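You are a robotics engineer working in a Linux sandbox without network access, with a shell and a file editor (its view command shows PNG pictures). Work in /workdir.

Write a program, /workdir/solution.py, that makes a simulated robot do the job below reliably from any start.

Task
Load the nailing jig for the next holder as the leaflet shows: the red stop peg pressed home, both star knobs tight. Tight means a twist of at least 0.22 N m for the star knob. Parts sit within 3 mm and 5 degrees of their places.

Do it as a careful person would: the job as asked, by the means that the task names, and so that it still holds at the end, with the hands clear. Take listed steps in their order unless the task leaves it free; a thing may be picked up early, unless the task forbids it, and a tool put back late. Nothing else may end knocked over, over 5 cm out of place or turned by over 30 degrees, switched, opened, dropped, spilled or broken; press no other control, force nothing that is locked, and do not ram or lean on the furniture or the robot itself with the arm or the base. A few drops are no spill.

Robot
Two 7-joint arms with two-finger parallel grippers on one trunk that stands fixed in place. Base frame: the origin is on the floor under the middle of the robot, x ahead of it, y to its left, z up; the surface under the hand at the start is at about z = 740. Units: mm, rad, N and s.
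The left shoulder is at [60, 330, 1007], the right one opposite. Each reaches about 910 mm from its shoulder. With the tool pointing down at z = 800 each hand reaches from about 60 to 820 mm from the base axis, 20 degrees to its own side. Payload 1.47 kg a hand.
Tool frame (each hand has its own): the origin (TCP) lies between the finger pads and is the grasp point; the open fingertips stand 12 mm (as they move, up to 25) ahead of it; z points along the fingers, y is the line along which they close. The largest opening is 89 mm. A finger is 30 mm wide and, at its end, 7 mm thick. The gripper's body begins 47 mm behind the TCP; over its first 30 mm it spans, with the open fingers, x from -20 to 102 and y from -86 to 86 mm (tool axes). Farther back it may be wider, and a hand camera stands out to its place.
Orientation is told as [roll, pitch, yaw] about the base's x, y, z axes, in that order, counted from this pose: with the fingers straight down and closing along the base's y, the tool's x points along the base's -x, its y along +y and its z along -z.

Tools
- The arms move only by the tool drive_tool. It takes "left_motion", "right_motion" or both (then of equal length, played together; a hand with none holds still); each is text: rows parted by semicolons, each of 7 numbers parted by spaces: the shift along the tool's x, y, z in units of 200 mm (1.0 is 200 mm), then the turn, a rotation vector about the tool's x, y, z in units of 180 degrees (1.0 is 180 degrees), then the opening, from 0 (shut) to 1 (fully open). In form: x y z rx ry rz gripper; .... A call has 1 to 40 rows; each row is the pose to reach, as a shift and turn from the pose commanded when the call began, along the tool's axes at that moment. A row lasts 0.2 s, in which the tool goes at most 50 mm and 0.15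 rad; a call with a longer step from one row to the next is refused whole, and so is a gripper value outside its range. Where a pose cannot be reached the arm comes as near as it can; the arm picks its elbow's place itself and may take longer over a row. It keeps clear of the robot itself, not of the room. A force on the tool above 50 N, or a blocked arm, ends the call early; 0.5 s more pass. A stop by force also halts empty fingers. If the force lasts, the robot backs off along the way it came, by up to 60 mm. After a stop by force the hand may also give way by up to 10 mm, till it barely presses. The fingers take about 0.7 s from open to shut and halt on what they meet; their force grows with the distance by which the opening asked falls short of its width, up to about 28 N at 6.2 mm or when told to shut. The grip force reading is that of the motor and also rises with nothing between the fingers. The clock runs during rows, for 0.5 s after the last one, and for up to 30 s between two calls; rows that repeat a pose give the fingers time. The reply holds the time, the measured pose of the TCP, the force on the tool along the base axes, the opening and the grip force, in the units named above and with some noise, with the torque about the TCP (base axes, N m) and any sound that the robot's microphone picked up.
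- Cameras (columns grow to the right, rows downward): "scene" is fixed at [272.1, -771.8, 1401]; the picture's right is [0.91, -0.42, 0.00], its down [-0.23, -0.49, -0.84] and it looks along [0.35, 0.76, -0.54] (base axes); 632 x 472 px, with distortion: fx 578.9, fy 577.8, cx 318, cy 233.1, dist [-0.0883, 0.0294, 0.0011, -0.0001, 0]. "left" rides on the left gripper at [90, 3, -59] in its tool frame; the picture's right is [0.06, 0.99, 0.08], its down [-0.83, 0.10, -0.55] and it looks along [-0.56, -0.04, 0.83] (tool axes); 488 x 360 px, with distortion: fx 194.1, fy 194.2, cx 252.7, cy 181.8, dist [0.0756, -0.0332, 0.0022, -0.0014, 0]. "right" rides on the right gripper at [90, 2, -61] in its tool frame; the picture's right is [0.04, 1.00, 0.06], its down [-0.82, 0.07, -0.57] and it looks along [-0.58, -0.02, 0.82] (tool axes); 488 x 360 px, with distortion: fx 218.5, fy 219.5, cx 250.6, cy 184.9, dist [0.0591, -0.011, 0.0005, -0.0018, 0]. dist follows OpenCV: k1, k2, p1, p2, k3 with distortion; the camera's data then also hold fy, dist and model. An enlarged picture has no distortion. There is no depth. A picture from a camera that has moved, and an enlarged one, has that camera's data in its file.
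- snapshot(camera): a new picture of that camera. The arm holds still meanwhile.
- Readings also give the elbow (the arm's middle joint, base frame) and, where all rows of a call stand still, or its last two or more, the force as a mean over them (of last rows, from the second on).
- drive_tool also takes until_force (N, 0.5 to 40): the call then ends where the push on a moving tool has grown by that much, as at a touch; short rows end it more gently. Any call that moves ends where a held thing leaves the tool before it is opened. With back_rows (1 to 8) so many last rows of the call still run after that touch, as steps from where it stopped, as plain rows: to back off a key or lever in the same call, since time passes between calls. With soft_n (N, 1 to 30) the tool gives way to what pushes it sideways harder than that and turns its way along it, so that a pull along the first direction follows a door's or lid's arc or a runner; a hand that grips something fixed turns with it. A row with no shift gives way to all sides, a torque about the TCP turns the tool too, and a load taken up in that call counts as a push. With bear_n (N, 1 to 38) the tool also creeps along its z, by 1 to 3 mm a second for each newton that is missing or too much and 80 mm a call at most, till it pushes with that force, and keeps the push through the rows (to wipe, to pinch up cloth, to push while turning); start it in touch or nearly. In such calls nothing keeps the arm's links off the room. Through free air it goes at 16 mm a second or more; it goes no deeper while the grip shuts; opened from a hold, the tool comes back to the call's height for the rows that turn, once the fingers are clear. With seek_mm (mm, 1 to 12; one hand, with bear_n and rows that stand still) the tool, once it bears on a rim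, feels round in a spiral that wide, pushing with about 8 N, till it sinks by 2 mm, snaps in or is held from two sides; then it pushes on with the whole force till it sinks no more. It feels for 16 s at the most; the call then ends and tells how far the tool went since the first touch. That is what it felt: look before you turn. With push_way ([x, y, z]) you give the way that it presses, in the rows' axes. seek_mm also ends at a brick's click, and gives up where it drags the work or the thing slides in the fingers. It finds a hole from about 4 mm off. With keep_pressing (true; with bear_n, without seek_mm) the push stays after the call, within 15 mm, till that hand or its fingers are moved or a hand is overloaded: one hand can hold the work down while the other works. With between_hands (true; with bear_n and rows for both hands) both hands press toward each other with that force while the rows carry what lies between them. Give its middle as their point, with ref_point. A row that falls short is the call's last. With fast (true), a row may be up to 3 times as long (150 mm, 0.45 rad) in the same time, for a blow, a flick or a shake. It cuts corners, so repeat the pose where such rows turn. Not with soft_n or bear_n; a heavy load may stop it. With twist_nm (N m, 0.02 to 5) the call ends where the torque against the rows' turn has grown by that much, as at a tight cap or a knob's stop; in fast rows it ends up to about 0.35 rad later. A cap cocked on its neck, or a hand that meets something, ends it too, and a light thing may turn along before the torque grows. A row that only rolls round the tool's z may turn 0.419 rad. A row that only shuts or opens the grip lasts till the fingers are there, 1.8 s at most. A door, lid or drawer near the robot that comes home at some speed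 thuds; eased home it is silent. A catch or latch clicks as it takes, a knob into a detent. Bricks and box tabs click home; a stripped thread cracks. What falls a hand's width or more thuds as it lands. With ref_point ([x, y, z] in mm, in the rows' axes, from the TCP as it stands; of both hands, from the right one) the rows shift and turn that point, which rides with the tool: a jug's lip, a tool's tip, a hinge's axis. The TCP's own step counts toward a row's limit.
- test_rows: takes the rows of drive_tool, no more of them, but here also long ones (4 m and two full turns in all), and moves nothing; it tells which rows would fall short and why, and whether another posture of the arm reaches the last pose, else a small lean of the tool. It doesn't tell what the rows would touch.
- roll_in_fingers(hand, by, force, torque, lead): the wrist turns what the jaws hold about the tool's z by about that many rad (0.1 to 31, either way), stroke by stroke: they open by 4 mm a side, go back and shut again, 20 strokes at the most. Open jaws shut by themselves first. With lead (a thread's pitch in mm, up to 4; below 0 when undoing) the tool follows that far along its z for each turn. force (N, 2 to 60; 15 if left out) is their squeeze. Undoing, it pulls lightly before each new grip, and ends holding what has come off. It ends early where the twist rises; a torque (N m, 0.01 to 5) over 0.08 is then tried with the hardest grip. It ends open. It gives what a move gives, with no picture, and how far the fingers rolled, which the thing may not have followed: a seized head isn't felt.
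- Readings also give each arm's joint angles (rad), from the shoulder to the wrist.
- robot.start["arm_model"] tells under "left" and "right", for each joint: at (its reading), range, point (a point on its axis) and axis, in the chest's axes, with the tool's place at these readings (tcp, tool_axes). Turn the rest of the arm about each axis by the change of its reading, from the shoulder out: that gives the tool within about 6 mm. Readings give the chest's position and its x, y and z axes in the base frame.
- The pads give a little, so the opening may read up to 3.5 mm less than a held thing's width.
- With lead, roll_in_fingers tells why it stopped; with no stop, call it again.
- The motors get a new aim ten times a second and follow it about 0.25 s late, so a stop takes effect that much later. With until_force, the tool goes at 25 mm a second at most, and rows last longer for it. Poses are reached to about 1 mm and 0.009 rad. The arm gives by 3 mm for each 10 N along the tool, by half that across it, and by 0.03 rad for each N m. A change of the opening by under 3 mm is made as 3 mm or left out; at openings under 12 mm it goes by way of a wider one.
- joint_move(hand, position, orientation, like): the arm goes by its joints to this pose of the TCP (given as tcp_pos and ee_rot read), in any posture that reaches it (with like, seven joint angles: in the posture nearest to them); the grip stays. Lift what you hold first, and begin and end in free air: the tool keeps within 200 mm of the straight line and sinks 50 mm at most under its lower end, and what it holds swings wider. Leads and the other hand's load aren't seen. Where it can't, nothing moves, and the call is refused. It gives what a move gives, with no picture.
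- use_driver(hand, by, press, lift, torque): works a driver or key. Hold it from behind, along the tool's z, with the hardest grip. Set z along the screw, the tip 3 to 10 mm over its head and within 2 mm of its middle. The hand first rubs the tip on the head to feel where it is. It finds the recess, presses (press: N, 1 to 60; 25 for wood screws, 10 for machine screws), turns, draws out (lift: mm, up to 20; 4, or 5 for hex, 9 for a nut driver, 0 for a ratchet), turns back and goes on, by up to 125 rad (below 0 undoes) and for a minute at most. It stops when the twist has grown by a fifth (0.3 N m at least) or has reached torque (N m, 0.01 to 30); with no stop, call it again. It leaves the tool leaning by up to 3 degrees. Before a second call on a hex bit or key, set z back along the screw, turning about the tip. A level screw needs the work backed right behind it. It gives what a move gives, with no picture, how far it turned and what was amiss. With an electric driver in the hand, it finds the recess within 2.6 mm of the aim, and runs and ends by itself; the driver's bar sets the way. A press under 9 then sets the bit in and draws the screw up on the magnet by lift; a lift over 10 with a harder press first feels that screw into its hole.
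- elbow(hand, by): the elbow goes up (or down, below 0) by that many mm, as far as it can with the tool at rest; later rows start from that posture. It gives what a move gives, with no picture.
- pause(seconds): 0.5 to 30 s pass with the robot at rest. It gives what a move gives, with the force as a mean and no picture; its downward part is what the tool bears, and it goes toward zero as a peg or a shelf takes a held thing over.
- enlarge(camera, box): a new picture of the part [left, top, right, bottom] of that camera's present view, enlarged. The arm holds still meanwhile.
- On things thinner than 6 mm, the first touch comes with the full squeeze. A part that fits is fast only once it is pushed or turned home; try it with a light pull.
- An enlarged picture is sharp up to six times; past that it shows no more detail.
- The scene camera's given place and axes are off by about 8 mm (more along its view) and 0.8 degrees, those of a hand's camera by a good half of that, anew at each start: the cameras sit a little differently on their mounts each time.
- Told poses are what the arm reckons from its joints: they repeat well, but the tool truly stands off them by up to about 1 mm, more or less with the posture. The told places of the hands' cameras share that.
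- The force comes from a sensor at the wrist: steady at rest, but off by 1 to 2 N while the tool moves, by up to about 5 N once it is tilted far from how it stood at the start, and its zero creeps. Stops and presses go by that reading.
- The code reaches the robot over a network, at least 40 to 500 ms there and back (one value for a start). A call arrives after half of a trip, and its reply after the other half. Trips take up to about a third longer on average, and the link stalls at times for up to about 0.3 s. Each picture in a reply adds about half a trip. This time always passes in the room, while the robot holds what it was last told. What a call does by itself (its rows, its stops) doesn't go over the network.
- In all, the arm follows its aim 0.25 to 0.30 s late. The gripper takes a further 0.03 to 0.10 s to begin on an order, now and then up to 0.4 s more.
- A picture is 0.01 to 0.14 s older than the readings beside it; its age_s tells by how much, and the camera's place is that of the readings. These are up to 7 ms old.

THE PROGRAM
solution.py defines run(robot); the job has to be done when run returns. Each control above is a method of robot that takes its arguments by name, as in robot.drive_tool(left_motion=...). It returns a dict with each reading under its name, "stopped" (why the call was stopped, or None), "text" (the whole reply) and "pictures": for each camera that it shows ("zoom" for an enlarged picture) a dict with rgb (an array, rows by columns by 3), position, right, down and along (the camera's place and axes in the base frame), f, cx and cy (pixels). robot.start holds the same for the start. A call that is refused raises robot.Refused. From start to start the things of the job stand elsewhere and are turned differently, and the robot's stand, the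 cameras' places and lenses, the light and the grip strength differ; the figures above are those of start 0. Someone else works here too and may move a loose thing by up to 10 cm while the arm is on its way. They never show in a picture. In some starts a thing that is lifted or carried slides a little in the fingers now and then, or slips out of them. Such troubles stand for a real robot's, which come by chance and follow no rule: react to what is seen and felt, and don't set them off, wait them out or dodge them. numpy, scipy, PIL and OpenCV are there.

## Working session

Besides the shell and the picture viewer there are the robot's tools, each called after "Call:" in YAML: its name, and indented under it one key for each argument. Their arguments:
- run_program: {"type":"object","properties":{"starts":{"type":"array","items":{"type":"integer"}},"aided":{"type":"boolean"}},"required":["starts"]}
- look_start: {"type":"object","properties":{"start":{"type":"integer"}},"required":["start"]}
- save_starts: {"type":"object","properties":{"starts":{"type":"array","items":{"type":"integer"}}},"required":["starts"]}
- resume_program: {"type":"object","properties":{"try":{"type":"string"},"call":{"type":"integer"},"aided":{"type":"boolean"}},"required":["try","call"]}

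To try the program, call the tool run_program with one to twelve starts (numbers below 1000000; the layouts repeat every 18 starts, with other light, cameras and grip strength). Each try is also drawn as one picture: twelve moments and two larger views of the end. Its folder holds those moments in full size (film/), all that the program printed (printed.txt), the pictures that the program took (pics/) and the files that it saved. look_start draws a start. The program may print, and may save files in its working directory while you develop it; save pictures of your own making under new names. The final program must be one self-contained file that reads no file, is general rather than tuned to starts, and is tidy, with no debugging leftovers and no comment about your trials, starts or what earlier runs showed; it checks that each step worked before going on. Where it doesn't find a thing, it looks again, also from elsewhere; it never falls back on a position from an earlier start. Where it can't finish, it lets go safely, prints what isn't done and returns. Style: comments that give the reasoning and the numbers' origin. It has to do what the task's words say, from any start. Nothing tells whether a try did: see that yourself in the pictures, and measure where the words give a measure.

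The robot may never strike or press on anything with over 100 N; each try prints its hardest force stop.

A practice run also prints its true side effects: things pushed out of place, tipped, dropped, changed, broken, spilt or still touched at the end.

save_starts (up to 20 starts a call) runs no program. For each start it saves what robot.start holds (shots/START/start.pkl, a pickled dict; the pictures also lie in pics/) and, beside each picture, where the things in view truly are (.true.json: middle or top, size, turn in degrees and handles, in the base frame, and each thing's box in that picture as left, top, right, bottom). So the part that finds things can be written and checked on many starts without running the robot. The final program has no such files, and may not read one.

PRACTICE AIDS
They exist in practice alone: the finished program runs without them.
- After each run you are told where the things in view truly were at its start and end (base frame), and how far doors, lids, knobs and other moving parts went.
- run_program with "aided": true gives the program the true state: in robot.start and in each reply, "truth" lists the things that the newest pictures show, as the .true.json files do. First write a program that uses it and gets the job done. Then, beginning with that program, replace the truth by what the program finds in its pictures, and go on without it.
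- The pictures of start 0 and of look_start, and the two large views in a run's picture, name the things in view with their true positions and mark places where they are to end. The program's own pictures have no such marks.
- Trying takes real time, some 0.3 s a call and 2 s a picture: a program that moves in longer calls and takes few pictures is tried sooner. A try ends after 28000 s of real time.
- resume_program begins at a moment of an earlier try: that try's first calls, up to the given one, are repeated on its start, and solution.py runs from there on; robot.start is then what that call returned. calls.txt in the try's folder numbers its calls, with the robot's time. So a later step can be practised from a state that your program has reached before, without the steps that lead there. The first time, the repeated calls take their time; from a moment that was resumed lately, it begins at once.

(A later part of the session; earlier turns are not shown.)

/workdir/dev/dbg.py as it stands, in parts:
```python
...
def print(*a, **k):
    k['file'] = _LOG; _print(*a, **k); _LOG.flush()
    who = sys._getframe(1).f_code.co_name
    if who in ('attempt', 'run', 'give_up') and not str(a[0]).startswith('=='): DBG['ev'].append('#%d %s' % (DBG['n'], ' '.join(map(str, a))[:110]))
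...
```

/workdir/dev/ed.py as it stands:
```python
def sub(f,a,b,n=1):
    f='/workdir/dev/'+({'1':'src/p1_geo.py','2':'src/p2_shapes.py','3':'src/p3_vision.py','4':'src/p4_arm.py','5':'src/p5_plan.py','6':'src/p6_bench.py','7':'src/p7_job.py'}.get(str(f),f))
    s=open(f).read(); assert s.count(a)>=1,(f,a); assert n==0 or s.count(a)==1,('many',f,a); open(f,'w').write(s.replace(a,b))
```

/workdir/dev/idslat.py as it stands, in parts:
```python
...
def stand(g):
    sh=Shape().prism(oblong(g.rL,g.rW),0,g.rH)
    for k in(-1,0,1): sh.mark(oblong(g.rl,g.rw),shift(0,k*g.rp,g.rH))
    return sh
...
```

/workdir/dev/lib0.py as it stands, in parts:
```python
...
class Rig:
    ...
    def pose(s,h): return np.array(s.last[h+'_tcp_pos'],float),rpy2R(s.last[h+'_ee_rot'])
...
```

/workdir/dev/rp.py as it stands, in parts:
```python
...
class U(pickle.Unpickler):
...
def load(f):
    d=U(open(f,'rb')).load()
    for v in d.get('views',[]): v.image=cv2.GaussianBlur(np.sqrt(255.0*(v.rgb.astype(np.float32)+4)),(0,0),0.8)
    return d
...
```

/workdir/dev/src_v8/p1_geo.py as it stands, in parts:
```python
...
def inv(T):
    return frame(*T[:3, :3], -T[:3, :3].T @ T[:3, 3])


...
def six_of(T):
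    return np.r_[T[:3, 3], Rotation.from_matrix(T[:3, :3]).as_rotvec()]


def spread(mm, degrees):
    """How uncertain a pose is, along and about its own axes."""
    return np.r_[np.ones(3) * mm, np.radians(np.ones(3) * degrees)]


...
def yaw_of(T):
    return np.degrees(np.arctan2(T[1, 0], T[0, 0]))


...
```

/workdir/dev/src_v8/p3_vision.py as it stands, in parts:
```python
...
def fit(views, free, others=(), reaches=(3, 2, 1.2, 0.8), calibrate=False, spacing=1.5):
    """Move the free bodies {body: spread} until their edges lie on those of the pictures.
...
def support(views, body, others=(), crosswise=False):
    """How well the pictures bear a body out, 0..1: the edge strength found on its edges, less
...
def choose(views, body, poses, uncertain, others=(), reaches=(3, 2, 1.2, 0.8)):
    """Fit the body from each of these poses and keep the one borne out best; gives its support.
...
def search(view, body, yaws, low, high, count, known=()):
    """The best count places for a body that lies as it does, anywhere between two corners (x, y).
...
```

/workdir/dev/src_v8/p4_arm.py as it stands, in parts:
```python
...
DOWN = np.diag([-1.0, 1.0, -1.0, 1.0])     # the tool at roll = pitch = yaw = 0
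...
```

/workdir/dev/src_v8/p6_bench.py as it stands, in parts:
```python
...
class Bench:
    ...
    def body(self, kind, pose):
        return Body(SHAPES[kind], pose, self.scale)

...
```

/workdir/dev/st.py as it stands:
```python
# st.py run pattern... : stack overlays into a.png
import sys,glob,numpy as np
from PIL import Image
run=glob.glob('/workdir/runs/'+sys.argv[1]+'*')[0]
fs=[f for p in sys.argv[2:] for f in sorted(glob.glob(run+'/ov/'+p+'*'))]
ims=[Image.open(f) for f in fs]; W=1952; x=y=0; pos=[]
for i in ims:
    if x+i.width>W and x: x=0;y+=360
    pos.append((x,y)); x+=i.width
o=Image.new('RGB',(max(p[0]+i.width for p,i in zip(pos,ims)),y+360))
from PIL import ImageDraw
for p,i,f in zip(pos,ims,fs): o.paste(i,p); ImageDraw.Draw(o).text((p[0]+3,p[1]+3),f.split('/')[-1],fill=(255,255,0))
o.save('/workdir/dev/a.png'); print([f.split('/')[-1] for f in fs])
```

```bash
cd /workdir/dev; grep "fit #" ../runs/037_start71/log.txt | grep jig | sed -E 's/ +/ /g' | cut -c1-150 | head -90; python st.py 037_start71 353_ 358_ 390_
```

```text
 fit #7 calibrate jig 0.66 at [671.8 3.1 759.3] yaw -90.12 s 0.9855 moved [-1.12 -0.19 1.05] [-0.04 -0.07 -0.12]
 fit #9 calibrate jig 0.75 at [671.5 1.4 759.5] yaw -90.25 s 0.9871 moved [ 1.7 -0.29 0.12] [ 0.04 -0.06 -0.12]
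 fit #11 calibrate jig 0.78 at [672.5 1.4 758.6] yaw -90.32 s 0.9903 moved [ 0.02 1.02 -0.85] [ 0.13 0.07 -0.08]
 fit #13 calibrate jig 0.82 at [672.6 1.2 757.7] yaw -90.47 s 0.9932 moved [ 0.2 0.05 -0.87] [-0.06 0.02 -0.15]
 fit #18 calibrate jig 0.66 at [671.6 2.9 757.4] yaw -89.85 s 0.9922 moved [-2.92 -0.37 -0.89] [ 0.01 -0.01 0.15]
 fit #20 calibrate jig 0.75 at [671.6 3.2 758.4] yaw -89.86 s 0.9897 moved [-0.27 -0.02 0.98] [ 0.04 0.06 -0.01]
 fit #22 calibrate jig 0.77 at [671.8 3.3 757.8] yaw -89.86 s 0.9915 moved [-0.14 0.2 -0.6 ] [-0.02 0.01 0.01]
 fit #24 calibrate jig 0.82 at [671.9 3.2 757.3] yaw -89.90 s 0.9928 moved [ 0.12 0.1 -0.49] [-0.04 -0. -0.04]
 fit #24 begin jig 0.78 at [672.3 1.3 758.5] yaw -90.60 s 0.9900 moved [1.93 0.39 1.19] [ 0.09 -0. -0.71]
 fit #69 gauge jig 0.50 at [672.4 2.1 758. ] yaw -90.67 s 0.9900 moved [-0.8 0.08 -0.45] [-0.08 0.03 -0.07]
 fit #69 gauge jig 0.84 at [671.7 1.6 758. ] yaw -90.54 s 0.9900 moved [-0.3 -0.64 -0.46] [0.19 0.1 0.06]
 fit #74 gauge jig 0.82 at [672.2 3.5 758.4] yaw -90.64 s 0.9900 moved [-1.38 -0.17 0.36] [0.03 0.16 0.03]
 fit #74 gauge jig 0.84 at [671.7 1.8 758.2] yaw -90.52 s 0.9900 moved [ 0.31 -0.72 0.16] [0.24 0.08 0.15]
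 fit #82 gauge jig 0.80 at [672.2 3.5 758.6] yaw -90.65 s 0.9900 moved [-0.05 -0.05 0.19] [ 0.12 -0.08 -0.02]
 fit #82 gauge jig 0.84 at [671.7 1.7 758.2] yaw -90.50 s 0.9900 moved [ 1.73 -0.53 -0.23] [ 0.2 -0.05 0.14]
 fit #110 gauge jig 0.82 at [672.5 2.2 757.9] yaw -90.59 s 0.9900 moved [ 1.33 0.36 -0.68] [ 0.03 -0.21 0.07]
 fit #110 gauge jig 0.77 at [671.2 0.7 757.7] yaw -90.62 s 0.9900 moved [ 2.8 -0.94 -0.87] [-0.56 -0. 0.04]
 fit #116 gauge jig 0.83 at [672.5 2.4 757.8] yaw -90.60 s 0.9900 moved [-0.24 -0. -0.15] [ 0. 0.03 -0.01]
 fit #116 gauge jig 0.77 at [671.3 0.9 757.8] yaw -90.61 s 0.9900 moved [ 1.32 -1.23 -0.14] [-0.62 0.2 -0.02]
 fit #124 gauge jig 0.81 at [672.7 2.3 757.7] yaw -90.62 s 0.9900 moved [ 0.1 0.15 -0.09] [-0.01 0. -0.02]
 fit #124 gauge jig 0.78 at [671.2 0.6 758.1] yaw -90.63 s 0.9900 moved [ 1.8 -1.36 0.32] [-0.54 0.14 -0.03]
 fit #145 gauge jig 0.77 at [672.8 1.6 758.3] yaw -90.57 s 0.9900 moved [0.68 0.15 0.59] [-0. 0. 0.05]
 fit #145 gauge jig 0.77 at [670.9 0.1 758.4] yaw -90.64 s 0.9900 moved [ 2.24 -1.77 0.7 ] [-0.5 0.1 -0.02]
 fit #151 gauge jig 0.77 at [672.7 1.4 758.3] yaw -90.54 s 0.9900 moved [ 0.17 -0.11 0.07] [0.05 0.03 0.02]
 fit #151 gauge jig 0.78 at [671.1 0.6 758.1] yaw -90.61 s 0.9900 moved [ 1.06 -1.73 -0.16] [-0.55 0.14 -0.04]
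 fit #159 gauge jig 0.76 at [672.6 1.5 758.2] yaw -90.55 s 0.9900 moved [-0.01 -0.11 -0.15] [-0.01 -0.01 -0. ]
 fit #159 gauge jig 0.77 at [671.2 0.7 757.8] yaw -90.57 s 0.9900 moved [ 0.75 -1.55 -0.51] [-0.62 0.16 -0.02]
 fit #201 gauge jig 0.39 at [672.5 0.5 758.1] yaw -90.49 s 0.9900 moved [ 0.92 -0.06 -0.09] [-0.15 0.01 0.05]
 fit #201 gauge jig 0.84 at [671.3 2.1 758. ] yaw -90.51 s 0.9900 moved [-0.59 -1.28 -0.16] [0.07 0.15 0.03]
 fit #206 gauge jig 0.28 at [672.6 1.3 758.2] yaw -90.63 s 0.9900 moved [-0.75 0.02 0.14] [ 0. -0. -0.14]
 fit #206 gauge jig 0.88 at [671.6 1.8 757.7] yaw -90.52 s 0.9900 moved [-1.28 -0.93 -0.35] [ 0.17 0.14 -0.02]
 fit #214 gauge jig 0.65 at [672.3 2.7 758.3] yaw -90.65 s 0.9900 moved [-1.36 -0.24 0.02] [-0.02 0.18 -0.02]
 fit #214 gauge jig 0.86 at [671.6 1.8 757.9] yaw -90.52 s 0.9900 moved [-0.46 -0.96 -0.36] [0.18 0.16 0.11]
 fit #246 gauge jig 0.76 at [671.4 3.5 758.4] yaw -90.64 s 0.9900 moved [-0.87 -0.98 0.15] [-0.28 -0.04 0.01]
 fit #246 gauge jig 0.85 at [671.6 2.2 758.2] yaw -90.49 s 0.9900 moved [ 0.51 -0.72 -0.05] [ 0.19 -0.03 0.16]
 fit #250 gauge jig 0.76 at [671.4 3.5 758.5] yaw -90.64 s 0.9900 moved [0.02 0.02 0.04] [-0.03 -0.01 -0. ]
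 fit #250 gauge jig 0.84 at [671.5 2.1 758.3] yaw -90.54 s 0.9900 moved [ 1.4 0.11 -0.14] [0.42 0.04 0.1 ]
 fit #270 gauge jig 0.71 at [672.7 2. 757.3] yaw -90.54 s 0.9900 moved [ 1.48 1.3 -1.13] [ 0.16 -0.02 0.11]
 fit #270 gauge jig 0.77 at [671.1 0.8 757.9] yaw -90.53 s 0.9900 moved [ 2.7 -0.23 -0.5 ] [-0.16 0.07 0.11]
 fit #275 gauge jig 0.68 at [672.6 1.9 757.7] yaw -90.50 s 0.9900 moved [ 0.09 -0.06 0.4 ] [ 0.06 -0.05 0.04]
 fit #275 gauge jig 0.78 at [671.1 0.9 757.9] yaw -90.55 s 0.9900 moved [ 1.09 -1.52 0.63] [-0.33 0.09 -0.01]
 fit #283 gauge jig 0.79 at [672.6 2. 757.7] yaw -90.55 s 0.9900 moved [-0.04 0.01 -0.03] [ 0.09 -0.07 -0.06]
 fit #283 gauge jig 0.78 at [671.2 0.9 757.9] yaw -90.55 s 0.9900 moved [ 1. -1.43 0.14] [-0.39 0.12 -0.06]
 fit #301 gauge jig 0.87 at [672.4 1.4 758.6] yaw -90.57 s 0.9900 moved [ 0.59 -0.16 0.91] [-0.05 -0.05 -0.02]
 fit #301 gauge jig 0.77 at [671.2 0.8 757.8] yaw -90.59 s 0.9900 moved [ 1.23 -1.38 0.16] [-0.4 0.24 -0.03]
 fit #306 gauge jig 0.88 at [672.8 1.1 758.2] yaw -90.56 s 0.9900 moved [ 0.31 0.38 -0.38] [0.08 0.04 0.01]
 fit #306 gauge jig 0.78 at [671.1 0.9 758. ] yaw -90.57 s 0.9900 moved [ 0.53 -1.36 -0.61] [-0.42 0.24 0.01]
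 fit #314 gauge jig 0.83 at [672.6 1. 758.2] yaw -90.59 s 0.9900 moved [ 0.05 -0.22 0.02] [-0.04 0.01 -0.02]
 fit #314 gauge jig 0.78 at [671.1 0.9 758. ] yaw -90.56 s 0.9900 moved [ 0.19 -1.7 -0.18] [-0.45 0.21 0. ]
 fit #335 gauge jig 0.72 at [672.5 1.4 758.3] yaw -90.53 s 0.9900 moved [-0.34 -0.09 0.11] [ 0.04 -0.01 0.06]
 fit #335 gauge jig 0.75 at [671.1 0.8 758. ] yaw -90.56 s 0.9900 moved [ 0.2 -1.53 -0.22] [-0.43 0.2 0.03]
 fit #353 gauge jig 0.49 at [672.4 1.4 758.6] yaw -90.54 s 0.9900 moved [ 0. -0.11 0.22] [-0. 0.01 -0.01]
 fit #353 gauge jig 0.84 at [671.8 1.8 758.1] yaw -90.51 s 0.9900 moved [-0.41 -0.73 -0.22] [0.19 0.1 0.01]
 fit #358 gauge jig 0.69 at [672. -0.4 758.5] yaw -90.60 s 0.9900 moved [ 1.78 -0.38 -0.08] [-0.01 0.01 -0.06]
 fit #358 gauge jig 0.84 at [671.9 1.7 757.9] yaw -90.56 s 0.9900 moved [-0.31 -0.51 -0.63] [ 0.15 0.09 -0.02]
 fit #366 gauge jig 0.67 at [672.1 -1.8 758.3] yaw -90.66 s 0.9900 moved [ 1.43 0.08 -0.2 ] [ 0. 0.01 -0.06]
 fit #366 gauge jig 0.82 at [671.9 1.7 757.9] yaw -90.52 s 0.9900 moved [-2.11 -0.12 -0.54] [0.17 0.08 0.07]
 fit #374 gauge jig 0.73 at [672.2 -3.3 758.4] yaw -90.61 s 0.9900 moved [1.49 0.18 0.13] [0. 0.01 0.05]
 fit #374 gauge jig 0.81 at [672.1 1.6 757.9] yaw -90.56 s 0.9900 moved [-3.48 -0.02 -0.39] [0.16 0.06 0.1 ]
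 fit #382 gauge jig 0.48 at [672.2 -3.4 758.3] yaw -90.63 s 0.9900 moved [ 0.09 -0.07 -0.09] [ 0.01 -0. -0.02]
 fit #382 gauge jig 0.80 at [672. 1.5 757.9] yaw -90.56 s 0.9900 moved [-4.89 -0.31 -0.54] [0.17 0.06 0.04]
 fit #390 gauge jig 0.71 at [671.9 -5. 758.4] yaw -90.69 s 0.9900 moved [ 1.57 -0.24 0.08] [-0. 0.01 -0.07]
 fit #390 gauge jig 0.79 at [672. 1.5 757.9] yaw -90.55 s 0.9900 moved [-4.96 -0.22 -0.46] [0.15 0.07 0.07]
 fit #398 gauge jig 0.42 at [672.2 -4.7 758.2] yaw -90.63 s 0.9900 moved [-0.29 0.33 -0.22] [ 0. -0.01 0.06]
 fit #398 gauge jig 0.36 at [671.3 -8.5 758.8] yaw -90.70 s 0.9900 moved [ 3.52 -0.56 0.4 ] [-0.19 -0.04 -0.01]
 fit #408 gauge jig 0.57 at [672.2 -5.1 758.3] yaw -90.65 s 0.9900 moved [ 0.34 -0. 0.16] [ 0. 0.01 -0.02]
 fit #408 gauge jig 0.33 at [672.1 -2.6 757.7] yaw -90.69 s 0.9900 moved [-2.09 -0.21 -0.48] [ 0.02 0.03 -0.06]
 fit #413 gauge jig 0.54 at [671.9 -4.4 758.5] yaw -90.62 s 0.9900 moved [-0.61 -0.38 0.12] [-0.01 -0. 0.03]
 fit #413 gauge jig 0.36 at [671.3 -8.5 758.9] yaw -90.70 s 0.9900 moved [ 3.46 -0.9 0.52] [-0.19 -0.04 -0.05]
 fit #421 gauge jig 0.50 at [672.5 -4.7 758.3] yaw -90.58 s 0.9900 moved [ 0.25 0.64 -0.14] [ 0.01 -0. 0.03]
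 fit #421 gauge jig 0.35 at [672. -2.6 757.9] yaw -90.67 s 0.9900 moved [-1.89 0.14 -0.52] [-0.01 -0. -0.05]
 fit #429 gauge jig 0.71 at [672.4 -6.1 758.4] yaw -90.66 s 0.9900 moved [ 1.43 -0.1 0.03] [-0. 0.01 -0.07]
 fit #429 gauge jig 0.30 at [671.4 -5.8 758.5] yaw -90.66 s 0.9900 moved [ 1.11 -1.05 0.21] [-0.15 0.01 -0.08]
 fit #437 gauge jig 0.41 at [672.1 -5.9 758.3] yaw -90.66 s 0.9900 moved [-0.2 -0.28 -0.04] [-0. -0. 0.]
 fit #437 gauge jig 0.37 at [671.3 -8.7 758.6] yaw -90.68 s 0.9900 moved [ 2.56 -1. 0.2 ] [-0.16 -0. -0.03]
 fit #445 gauge jig 0.40 at [672.1 -5.6 758.4] yaw -90.70 s 0.9900 moved [-0.36 0.04 0.04] [ 0.01 -0. -0.04]
 fit #445 gauge jig 0.37 at [671.3 -8.5 758.7] yaw -90.69 s 0.9900 moved [ 2.64 -0.8 0.43] [-0.19 -0.02 -0.04]
 fit #453 gauge jig 0.53 at [672.1 -4.8 758.5] yaw -90.63 s 0.9900 moved [-0.78 -0.07 0.15] [0.01 0. 0.07]
 fit #453 gauge jig 0.37 at [671.2 -8.6 758.8] yaw -90.70 s 0.9900 moved [ 3.02 -0.91 0.44] [-0.2 -0.03 -0. ]
 fit #495 gauge jig 0.20 at [672.7 -3.9 757.8] yaw -90.67 s 0.9900 moved [-0.85 0.58 -0.7 ] [ 0.23 0.04 -0.04]
 fit #495 gauge jig 0.34 at [671.3 -8.5 758.8] yaw -90.67 s 0.9900 moved [ 3.76 -0.72 0.26] [-0.19 0.03 -0.04]
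 fit #499 gauge jig 0.21 at [672.6 -3.8 757.6] yaw -90.65 s 0.9900 moved [-0.15 -0.03 -0.18] [0. 0.06 0.02]
 fit #499 gauge jig 0.81 at [671.7 1.8 758.2] yaw -90.48 s 0.9900 moved [-5.72 -0.99 0.36] [-0.05 0.06 0.19]
['353_measure_guide_72.jpg', '358_measure_guide_73.jpg', '390_measure_guide_77.jpg']
```

View /workdir/dev/a.png

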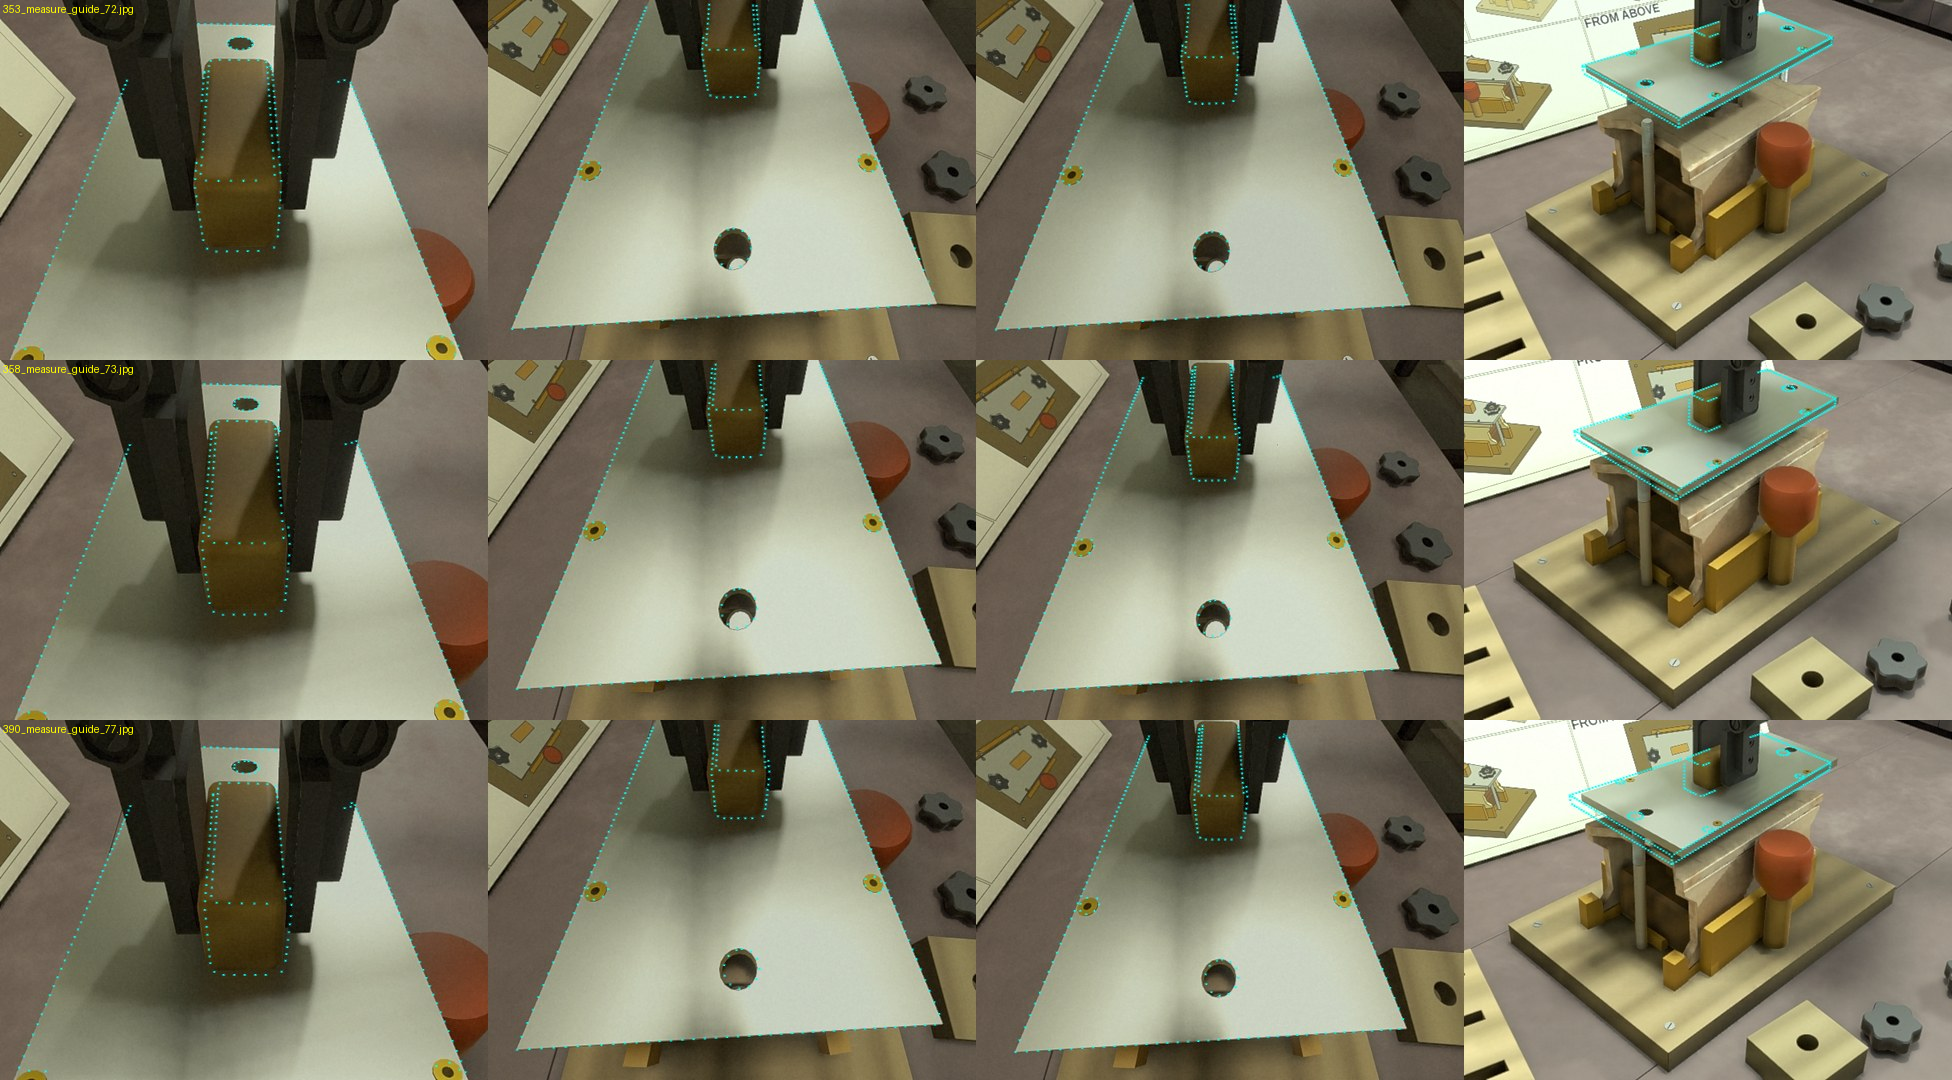

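```bash
cd /workdir/dev; cat off.py; cat rp.py; cat > js.py <<'EOF'
import re,glob,numpy as np,collections,sys
np.set_printoptions(precision=2,suppress=True,linewidth=200)
R=collections.defaultdict(list)
for d in sorted(sum([glob.glob('/workdir/runs/%s_*'%r) for r in sys.argv[1:]],[])):
    a=None;pend=[];arm=None
    for l in open(d+'/log.txt'):
        m=re.match(r'\s+#\d+ t\d+ (\w) ',l)
        if m: arm=m.group(1)
        m=re.match(r'\s+fit #(\d+) (\w+) jig ([-\d.]+) at \[(.*?)\] yaw ([-\d.]+)',l)
        if m:
            p=np.r_[np.array(m.group(4).split(),float),float(m.group(5))]
            if m.group(2)=='begin': a=p
            elif m.group(2)=='gauge': pend.append((float(m.group(3)),p))
        m=re.match(r'\s+see #(\d+) (measure|examine) (\w+)',l)
        if m and pend:
            R[m.group(3),m.group(2),arm].append(np.r_[pend[0][0],pend[0][1]-a,pend[1][0]]); pend=[]
for k in sorted(R):
    v=np.array(R[k]); print(k,len(v),'mean',v.mean(0),'sd',v.std(0)[1:5],'max',np.abs(v).max(0)[1:5])
EOF
python js.py 027 028 030 037
```

```text
# offline helpers: rebuild Views from saved shots
import pickle,time,json,sys
exec(''.join(open('/workdir/dev/src/'+f).read() for f in('p1_geo.py','p2_shapes.py','p3_vision.py','p4_arm.py')))
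from util import mont
np.set_printoptions(precision=2,suppress=True,linewidth=170)
class FA:
    def __init__(s,side): s.side=side; s.fix=np.eye(4); s.mount=None
def load(path):
    S=pickle.load(open(path,'rb')); arms={h:FA(h) for h in('left','right')}; out=[]
    for d in S:
        for h,a in arms.items(): a.tool=d['tools'][h]; a.opening=d['openings'][h]
        a=arms[d['hand']]
        if a.mount is None: a.mount=inv(a.tool)@camera_pose(d); a.lens=d
        v=View(a,list(arms.values()),d); v.tag=d['tag']; out.append(v)
    return arms,out
def draw(v,bodies,sc=1,others=()):
    im=cv2.resize((255*(v.rgb/255)**.8).astype(np.uint8),None,fx=sc,fy=sc,interpolation=cv2.INTER_CUBIC)
    for b in bodies:
        _,q,uv,t=v.visible(b,[*bodies,*others],2.)
        for p in (uv+.5)*sc-.5: cv2.circle(im,(int(p[0]*16),int(p[1]*16)),8,(0,255,255),-1,cv2.LINE_AA,4)
    return im
def truth(i):
    T={}
    for c in ('scene','left','right'):
        for t in json.load(open(f'/workdir/shots/{i}/pics/000_{c}.true.json'))['things']: T[(t['name'],)+tuple(t['centre'])]=t
    return list(T.values())
# replay helpers
import sys,glob,pickle,time
exec(''.join(open(f).read() for f in sorted(glob.glob('/workdir/dev/src/p*.py'))))
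from util import mont
np.set_printoptions(precision=2,suppress=True,linewidth=170)
class U(pickle.Unpickler):
    def persistent_load(s,p):
        if p in('none','robot'): return None
        if isinstance(p,tuple): return np.zeros(p[1],np.uint8) if p[0]=='zeros' else cv2.imdecode(np.frombuffer(p[1],np.uint8),1)
        return SHAPES[p[2:]] if p[0]=='S' else globals()[p[2:]]
def files(run,pat): return sorted(glob.glob(f'/workdir/runs/{run}*/dump/{pat}*'))
def load(f):
    d=U(open(f,'rb')).load()
    for v in d.get('views',[]): v.image=cv2.GaussianBlur(np.sqrt(255.0*(v.rgb.astype(np.float32)+4)),(0,0),0.8)
    return d
def draw(v,bodies,others=(),sc=1):
    im=cv2.resize((255*(v.rgb/255)**.8).astype(np.uint8),None,fx=sc,fy=sc,interpolation=cv2.INTER_CUBIC)
    for b in bodies:
        for p in (v.visible(b,[*bodies,*others],2.)[2]+.5)*sc-.5: cv2.circle(im,(int(p[0]*16),int(p[1]*16)),8,(0,255,255),-1,cv2.LINE_AA,4)
    return im
('core', 'examine', 'r') 52 mean [ 0.79 -0.09 -0.4   0.03 -0.03  0.76] sd [0.63 1.16 0.72 0.07] max [1.6 2.7 1.8 0.2]
('core', 'measure', 'r') 96 mean [ 0.79 -0.17 -0.28 -0.25 -0.02  0.76] sd [0.61 1.15 0.59 0.07] max [1.7  2.5  1.7  0.22]
('face', 'examine', 'l') 1 mean [ 0.79  0.3   0.7  -0.8   0.05  0.78] sd [0. 0. 0. 0.] max [0.3  0.7  0.8  0.05]
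('face', 'examine', 'r') 53 mean [ 0.76 -0.15 -0.47 -0.36 -0.03  0.78] sd [0.69 1.44 0.63 0.06] max [1.9 5.2 1.8 0.2]
('face', 'measure', 'l') 2 mean [ 0.7   0.35  0.65 -1.    0.08  0.78] sd [0.05 0.05 0.2  0.02] max [0.4 0.7 1.2 0.1]
('face', 'measure', 'r') 101 mean [ 0.65 -0.01 -0.37 -0.42 -0.05  0.79] sd [1.01 0.95 0.63 0.17] max [4.1  2.6  1.8  0.81]
('guide', 'examine', 'r') 46 mean [ 0.8  -0.22 -0.31 -0.47 -0.02  0.74] sd [0.63 1.08 0.53 0.07] max [1.7  2.2  1.5  0.19]
('guide', 'measure', 'r') 110 mean [ 0.74 -0.2  -0.91 -0.32 -0.01  0.73] sd [0.62 2.02 0.58 0.08] max [1.8  7.4  2.2  0.32]
('knob', 'examine', 'l') 92 mean [ 0.76  0.01 -0.17 -0.1   0.    0.72] sd [0.68 0.8  0.89 0.13] max [2.2  2.4  2.9  0.65]
('knob', 'examine', 'r') 92 mean [ 0.76 -0.15 -0.32  0.04 -0.01  0.77] sd [0.79 0.95 0.63 0.07] max [2.5 3.3 1.8 0.2]
('knob', 'measure', 'l') 90 mean [ 0.74 -0.04 -0.29 -0.39  0.    0.7 ] sd [0.71 0.79 0.93 0.13] max [2.2  2.3  3.2  0.58]
('knob', 'measure', 'r') 94 mean [ 0.76 -0.04 -0.43  0.22 -0.02  0.75] sd [0.63 1.09 0.62 0.07] max [1.8  3.3  2.   0.19]
('peg', 'examine', 'l') 38 mean [ 0.77  0.07 -0.16  0.06  0.04  0.68] sd [0.33 0.34 0.57 0.09] max [1.  1.2 2.4 0.2]
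('peg', 'examine', 'r') 56 mean [ 0.78  0.32 -0.24  0.01 -0.02  0.73] sd [0.49 0.57 0.71 0.08] max [1.7  1.7  1.5  0.19]
('peg', 'measure', 'l') 35 mean [ 0.81  0.1  -0.18  0.01  0.    0.71] sd [0.35 0.5  0.4  0.05] max [1.   1.5  1.4  0.12]
('peg', 'measure', 'r') 61 mean [ 0.8   0.36 -0.23  0.05 -0.03  0.76] sd [0.55 0.64 0.73 0.07] max [1.6 2.  1.6 0.2]
('side', 'examine', 'l') 87 mean [ 0.79 -0.09 -0.39  0.03 -0.    0.72] sd [0.83 0.81 0.88 0.13] max [3.2  3.3  3.1  0.65]
('side', 'examine', 'r') 13 mean [ 0.79 -0.1  -0.4   0.48 -0.02  0.77] sd [0.72 1.05 0.55 0.05] max [1.2  1.9  1.4  0.13]
('side', 'measure', 'l') 175 mean [ 0.78 -0.08 -0.31 -0.01 -0.01  0.72] sd [0.87 0.77 0.84 0.12] max [3.4 3.3 3.1 0.7]
('side', 'measure', 'r') 16 mean [ 0.83 -0.36 -0.05  0.29 -0.02  0.73] sd [0.42 1.04 0.59 0.08] max [1.   1.8  1.5  0.16]
```

```bash
cd /workdir/dev; cat > e.py <<'EOF'
from ed import sub
sub(3,'''        self.slack = np.eye(4)             # how far the arm truly stood off its told pose
''','''        self.slack = np.eye(4)             # how far the arm truly stood off its told pose
        self.play = spread(0.5, 0.08)      # and how far it may have
''')
sub(3,'''    # Told poses are good to about 0.5 mm; the camera's mount to 5 mm (more along its view)
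    # and 0.5 degrees.
''','''    # The camera's mount is told to 5 mm (more along its view) and 0.5 degrees.
''')
sub(3,"[spread(0.5, 0.08) if k else spread(1e-4, 1e-5) for k in range(len(stands))]","[stand[0].play * (1.0 if k else 1e-4) for k, stand in enumerate(stands)]")
EOF
python e.py
cat > tj.py <<'EOF'
from rp import *
import re,os,collections
def run_one(f,anchor,mode):
    d=load(f); views,body,others=d['views'],d['body'],d['others']
    for v in views: v.play=spread(.5,.08); v.slack=np.eye(4)
    jig=others[0]; own=[v for v in views if v.arm is views[0].arm]; aside=[v for v in views if v.arm is not views[0].arm]
    old=jig.pose; hiding=[body,*others[1:]]
    if mode:
        jig.pose=anchor
        fit(own,{jig:spread(1.5,[.2,.2,.4])*MODE[mode]['own']},hiding)
        for v in aside: v.told=jig.pose@inv(old)@v.told
    s=choose(views,body,d['poses'],d['uncertain'],others)
    if mode and aside and MODE[mode]['joint']:
        aside[0].stand='x'; aside[0].play=spread(3,.3)
        fit(views,{body:d['uncertain'],jig:spread(1.5,[.2,.2,.4])},others[1:],MODE[mode]['joint'])
        s=support(views,body,others)
    W=views[0].tools[body.arm]@body.pose if body.arm else body.pose
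    return dict(s=s,jig=six_of(inv(anchor)@jig.pose),rel=inv(jig.pose)@W,n=len(aside),yaw=yaw_of(views[0].tools[views[0].arm]@DOWN),arm=views[0].arm.side,scale=jig.scale,sj=support(own,jig,hiding))
MODE={0:None,1:dict(own=1,joint=(3,2,1.2,.8)),2:dict(own=.25,joint=(3,2,1.2,.8)),3:dict(own=.25,joint=None)}
if __name__=='__main__':
    out={}
    for r in sys.argv[2:]:
        for dd in sorted(glob.glob('/workdir/runs/%s*'%r)):
            ck=glob.glob(dd+'/ck1_*.pkl')
            try: anchor=U(open(sorted(ck)[0],'rb')).load()[2].jig.pose
            except Exception as e: print(dd,e); continue
            for f in sorted(glob.glob(dd+'/dump/*')):
                if re.search('(measure|examine)_',f):
                    try: out[f]={m:run_one(f,anchor,m) for m in MODE}
                    except Exception as e: print(f,e); continue
                    if len(sys.argv)==3 and 'start' in r:
                        print(os.path.basename(f),out[f][0]['arm'][0],'%.0f'%out[f][0]['yaw'],out[f][0]['n'],*['| %.2f %.2f %s'%(o['s'],o['sj'],o['jig'][:3].round(1)) for o in out[f].values()],flush=True)
            pickle.dump(out,open(sys.argv[1],'wb'))
EOF
time python tj.py /tmp/o.pkl 037_start71
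```

```text
069_measure_core.pkl r -91 1 | 0.64 0.50 [-0.8  0.1 -0.4] | 0.70 0.78 [-2.5  0.1 -0. ] | 0.70 0.78 [-2.5  0.1  0. ] | 0.60 0.52 [-0.2  0.1 -0.4]
074_measure_core.pkl r -90 1 | 0.67 0.82 [-2.2 -0.1 -0.1] | 0.66 0.82 [-2.2 -0.1 -0.1] | 0.66 0.82 [-2.2 -0.1 -0.1] | 0.58 0.55 [-0.1 -0.1 -0.3]
082_examine_core.pkl r -90 1 | 0.66 0.80 [-2.2 -0.1  0.1] | 0.66 0.79 [-2.2 -0.1  0.1] | 0.66 0.80 [-2.2 -0.1  0.1] | 0.59 0.59 [-0.5 -0.2 -0.2]
110_measure_side.pkl l -96 1 | 0.64 0.82 [-0.9  0.2 -0.6] | 0.69 0.82 [-0.9  0.2 -0.6] | 0.65 0.82 [-0.9  0.2 -0.6] | 0.64 0.82 [-0.9  0.2 -0.6]
116_measure_side.pkl l -95 1 | 0.62 0.82 [-1.1  0.2 -0.7] | 0.61 0.82 [-1.1  0.2 -0.7] | 0.61 0.82 [-1.1  0.2 -0.7] | 0.61 0.81 [-1.1  0.2 -0.7]
124_examine_side.pkl l -95 1 | 0.68 0.83 [-1.   0.4 -0.8] | 0.69 0.83 [-1.   0.4 -0.8] | 0.69 0.83 [-1.   0.4 -0.8] | 0.68 0.83 [-1.   0.4 -0.8]
145_measure_side.pkl l -86 1 | 0.57 0.75 [-0.4  0.5 -0.2] | 0.57 0.75 [-0.4  0.5 -0.2] | 0.57 0.75 [-0.4  0.5 -0.2] | 0.57 0.75 [-0.4  0.5 -0.2]
151_measure_side.pkl l -86 1 | 0.59 0.77 [-0.2  0.4 -0.2] | 0.61 0.77 [-0.2  0.4 -0.2] | 0.64 0.76 [-0.2  0.4 -0.1] | 0.61 0.78 [-0.2  0.4 -0.2]
159_examine_side.pkl l -85 1 | 0.75 0.76 [-0.2  0.3 -0.3] | 0.74 0.77 [-0.2  0.3 -0.3] | 0.75 0.77 [-0.2  0.3 -0.4] | 0.75 0.76 [-0.2  0.3 -0.4]
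201_measure_face.pkl r -91 1 | 0.49 0.42 [ 0.7  0.2 -0.4] | 0.52 0.43 [ 0.7  0.3 -0.6] | 0.52 0.42 [ 0.7  0.3 -0.5] | 0.53 0.30 [ 0.2  0.  -0.1]
206_measure_face.pkl r -90 1 | 0.53 0.29 [-0.   0.3 -0.3] | 0.63 0.20 [-0.9  0.7 -1.3] | 0.63 0.19 [-0.9  0.7 -1.3] | 0.51 0.27 [-0.1  0.2 -0.1]
214_examine_face.pkl r -91 1 | 0.57 0.64 [-1.4  0.  -0.2] | 0.59 0.67 [-1.6  0.  -0.3] | 0.58 0.66 [-1.5  0.  -0.3] | 0.54 0.59 [ 0.2 -0.  -0.2]
246_examine_face.pkl r -10 1 | 0.59 0.77 [-2.3 -1.  -0.1] | 0.58 0.76 [-2.3 -1.  -0.1] | 0.59 0.76 [-2.2 -0.9 -0.1] | 0.58 0.77 [-2.2 -0.8  0.1]
250_examine_face.pkl r -10 1 | 0.60 0.76 [-2.2 -0.9 -0. ] | 0.60 0.76 [-2.2 -0.9 -0. ] | 0.59 0.77 [-2.2 -0.9 -0. ] | 0.59 0.77 [-2.2 -0.8  0.1]
270_measure_face.pkl l -91 1 | 0.59 0.65 [-0.8  0.4 -1.2] | 0.64 0.66 [-0.8  0.3 -1.5] | 0.63 0.67 [-0.7  0.3 -1.5] | 0.58 0.68 [-0.7  0.3 -0.7]
275_measure_face.pkl l -91 1 | 0.67 0.69 [-0.7  0.3 -0.8] | 0.67 0.69 [-0.6  0.3 -0.5] | 0.67 0.70 [-0.6  0.3 -0.5] | 0.67 0.69 [-0.6  0.2 -0.5]
283_examine_face.pkl l -90 1 | 0.59 0.77 [-0.7  0.3 -0.8] | 0.59 0.77 [-0.7  0.3 -0.8] | 0.59 0.77 [-0.7  0.3 -0.8] | 0.58 0.78 [-0.7  0.3 -0.7]
301_measure_peg.pkl l -1 1 | 0.57 0.88 [-0.1  0.1  0.1] | 0.64 0.87 [-0.1  0.2  0.1] | 0.64 0.87 [-0.1  0.2  0.1] | 0.59 0.87 [-0.1  0.2  0.1]
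306_measure_peg.pkl l -1 1 | 0.59 0.89 [ 0.2  0.5 -0.3] | 0.59 0.89 [ 0.2  0.5 -0.3] | 0.59 0.89 [ 0.2  0.5 -0.3] | 0.59 0.88 [ 0.2  0.5 -0.3]
314_examine_peg.pkl l -0 1 | 0.65 0.83 [ 0.3  0.3 -0.3] | 0.66 0.83 [ 0.3  0.3 -0.3] | 0.65 0.83 [ 0.3  0.3 -0.3] | 0.65 0.83 [ 0.3  0.3 -0.2]
335_examine_peg.pkl l -76 1 | 0.63 0.72 [-0.1  0.2 -0.2] | 0.62 0.72 [-0.1  0.2 -0.2] | 0.62 0.72 [-0.1  0.2 -0.2] | 0.63 0.71 [-0.1  0.2 -0.1]
353_measure_guide.pkl r -90 1 | 0.61 0.43 [-0.1  0.1  0.1] | 0.78 0.73 [-2.2  0.1 -0.1] | 0.78 0.72 [-2.2  0.1 -0.1] | 0.60 0.46 [-0. -0. -0.]
358_measure_guide.pkl r -90 1 | 0.53 0.68 [ 1.7 -0.3 -0. ] | 0.64 0.55 [ 3.4 -0.1  0.2] | 0.76 0.77 [-2.2 -0.1  0.1] | 0.56 0.42 [ 0.  -0.2 -0. ]
366_measure_guide.pkl r -90 1 | 0.60 0.66 [ 3.1 -0.2 -0.2] | 0.75 0.78 [-2.2  0.1 -0.4] | 0.75 0.77 [-2.2  0.1 -0.4] | 0.58 0.55 [ 0.  -0.1 -0.2]
374_measure_guide.pkl r -89 1 | 0.58 0.71 [ 4.6 -0.  -0.1] | 0.76 0.79 [-2.2  0.2 -0.1] | 0.76 0.79 [-2.2  0.2 -0.1] | 0.58 0.55 [-0.1  0.  -0.1]
382_measure_guide.pkl r -90 1 | 0.57 0.48 [ 4.7 -0.1 -0.2] | 0.76 0.83 [-2.2  0.1 -0.2] | 0.76 0.82 [-2.2  0.1 -0.2] | 0.56 0.55 [-0.  -0.  -0.1]
390_measure_guide.pkl r -90 1 | 0.52 0.69 [ 6.3 -0.3 -0.1] | 0.76 0.76 [-2.3  0.1  0.5] | 0.76 0.74 [-2.3  0.1  0.5] | 0.54 0.53 [ 0.  -0.1 -0.1]
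398_measure_guide.pkl r -90 1 | 0.47 0.44 [ 6.  -0.  -0.3] | 0.62 0.33 [1.5 0.4 0.4] | 0.63 0.31 [0.9 0.5 0.8] | 0.51 0.60 [-0.   0.1 -0.2]
408_measure_guide.pkl r -90 0 | 0.63 0.57 [ 6.3 -0.  -0.1] | 0.63 0.63 [ 0.   0.1 -0.2] | 0.63 0.61 [ 0.   0.1 -0.1] | 0.63 0.61 [ 0.   0.1 -0.1]
413_measure_guide.pkl r -90 1 | 0.52 0.54 [ 5.7 -0.4 -0. ] | 0.65 0.35 [0.5 0.  1. ] | 0.65 0.34 [0.4 0.1 1. ] | 0.52 0.57 [-0.  -0.2 -0. ]
421_measure_guide.pkl r -90 0 | 0.63 0.48 [ 6.   0.2 -0.2] | 0.63 0.63 [-0.   0.2 -0.2] | 0.63 0.63 [ 0.   0.2 -0.1] | 0.63 0.63 [ 0.   0.2 -0.1]
429_measure_guide.pkl r -90 0 | 0.64 0.70 [ 7.4  0.2 -0.1] | 0.64 0.56 [-0.4  0.3 -0.1] | 0.64 0.55 [-0.   0.2 -0.1] | 0.64 0.55 [-0.   0.2 -0.1]
437_measure_guide.pkl r -90 1 | 0.56 0.39 [ 7.2 -0.1 -0.2] | 0.65 0.31 [1.1 0.3 0.7] | 0.65 0.31 [1.1 0.4 0.8] | 0.52 0.56 [-0.1  0.  -0.1]
445_measure_guide.pkl r -90 1 | 0.61 0.39 [ 6.8 -0.1 -0.1] | 0.66 0.55 [ 1.1  0.1 -0.1] | 0.66 0.56 [ 1.1  0.1 -0.1] | 0.62 0.57 [-0.1  0.1 -0.1]
453_measure_guide.pkl r -90 1 | 0.56 0.53 [ 6.1 -0.2  0. ] | 0.67 0.57 [ 1.1 -0.1  0.1] | 0.67 0.57 [ 1.1 -0.1  0.2] | 0.58 0.57 [-0. -0.  0.]
495_examine_face.pkl r -10 0 | 0.66 0.20 [ 5.2  0.4 -0.7] | 0.66 0.68 [-2.3 -1.   0.4] | 0.66 0.68 [-2.2 -0.9  0.5] | 0.66 0.68 [-2.2 -0.9  0.5]
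499_examine_face.pkl r -10 1 | 0.47 0.21 [ 5.1  0.4 -0.9] | 0.59 0.72 [-2.1 -1.   0.2] | 0.59 0.72 [-2.1 -1.   0.2] | 0.58 0.71 [-2.1 -0.9  0.3]
real	1m21.111s
user	2m28.563s
sys	0m12.280s
```

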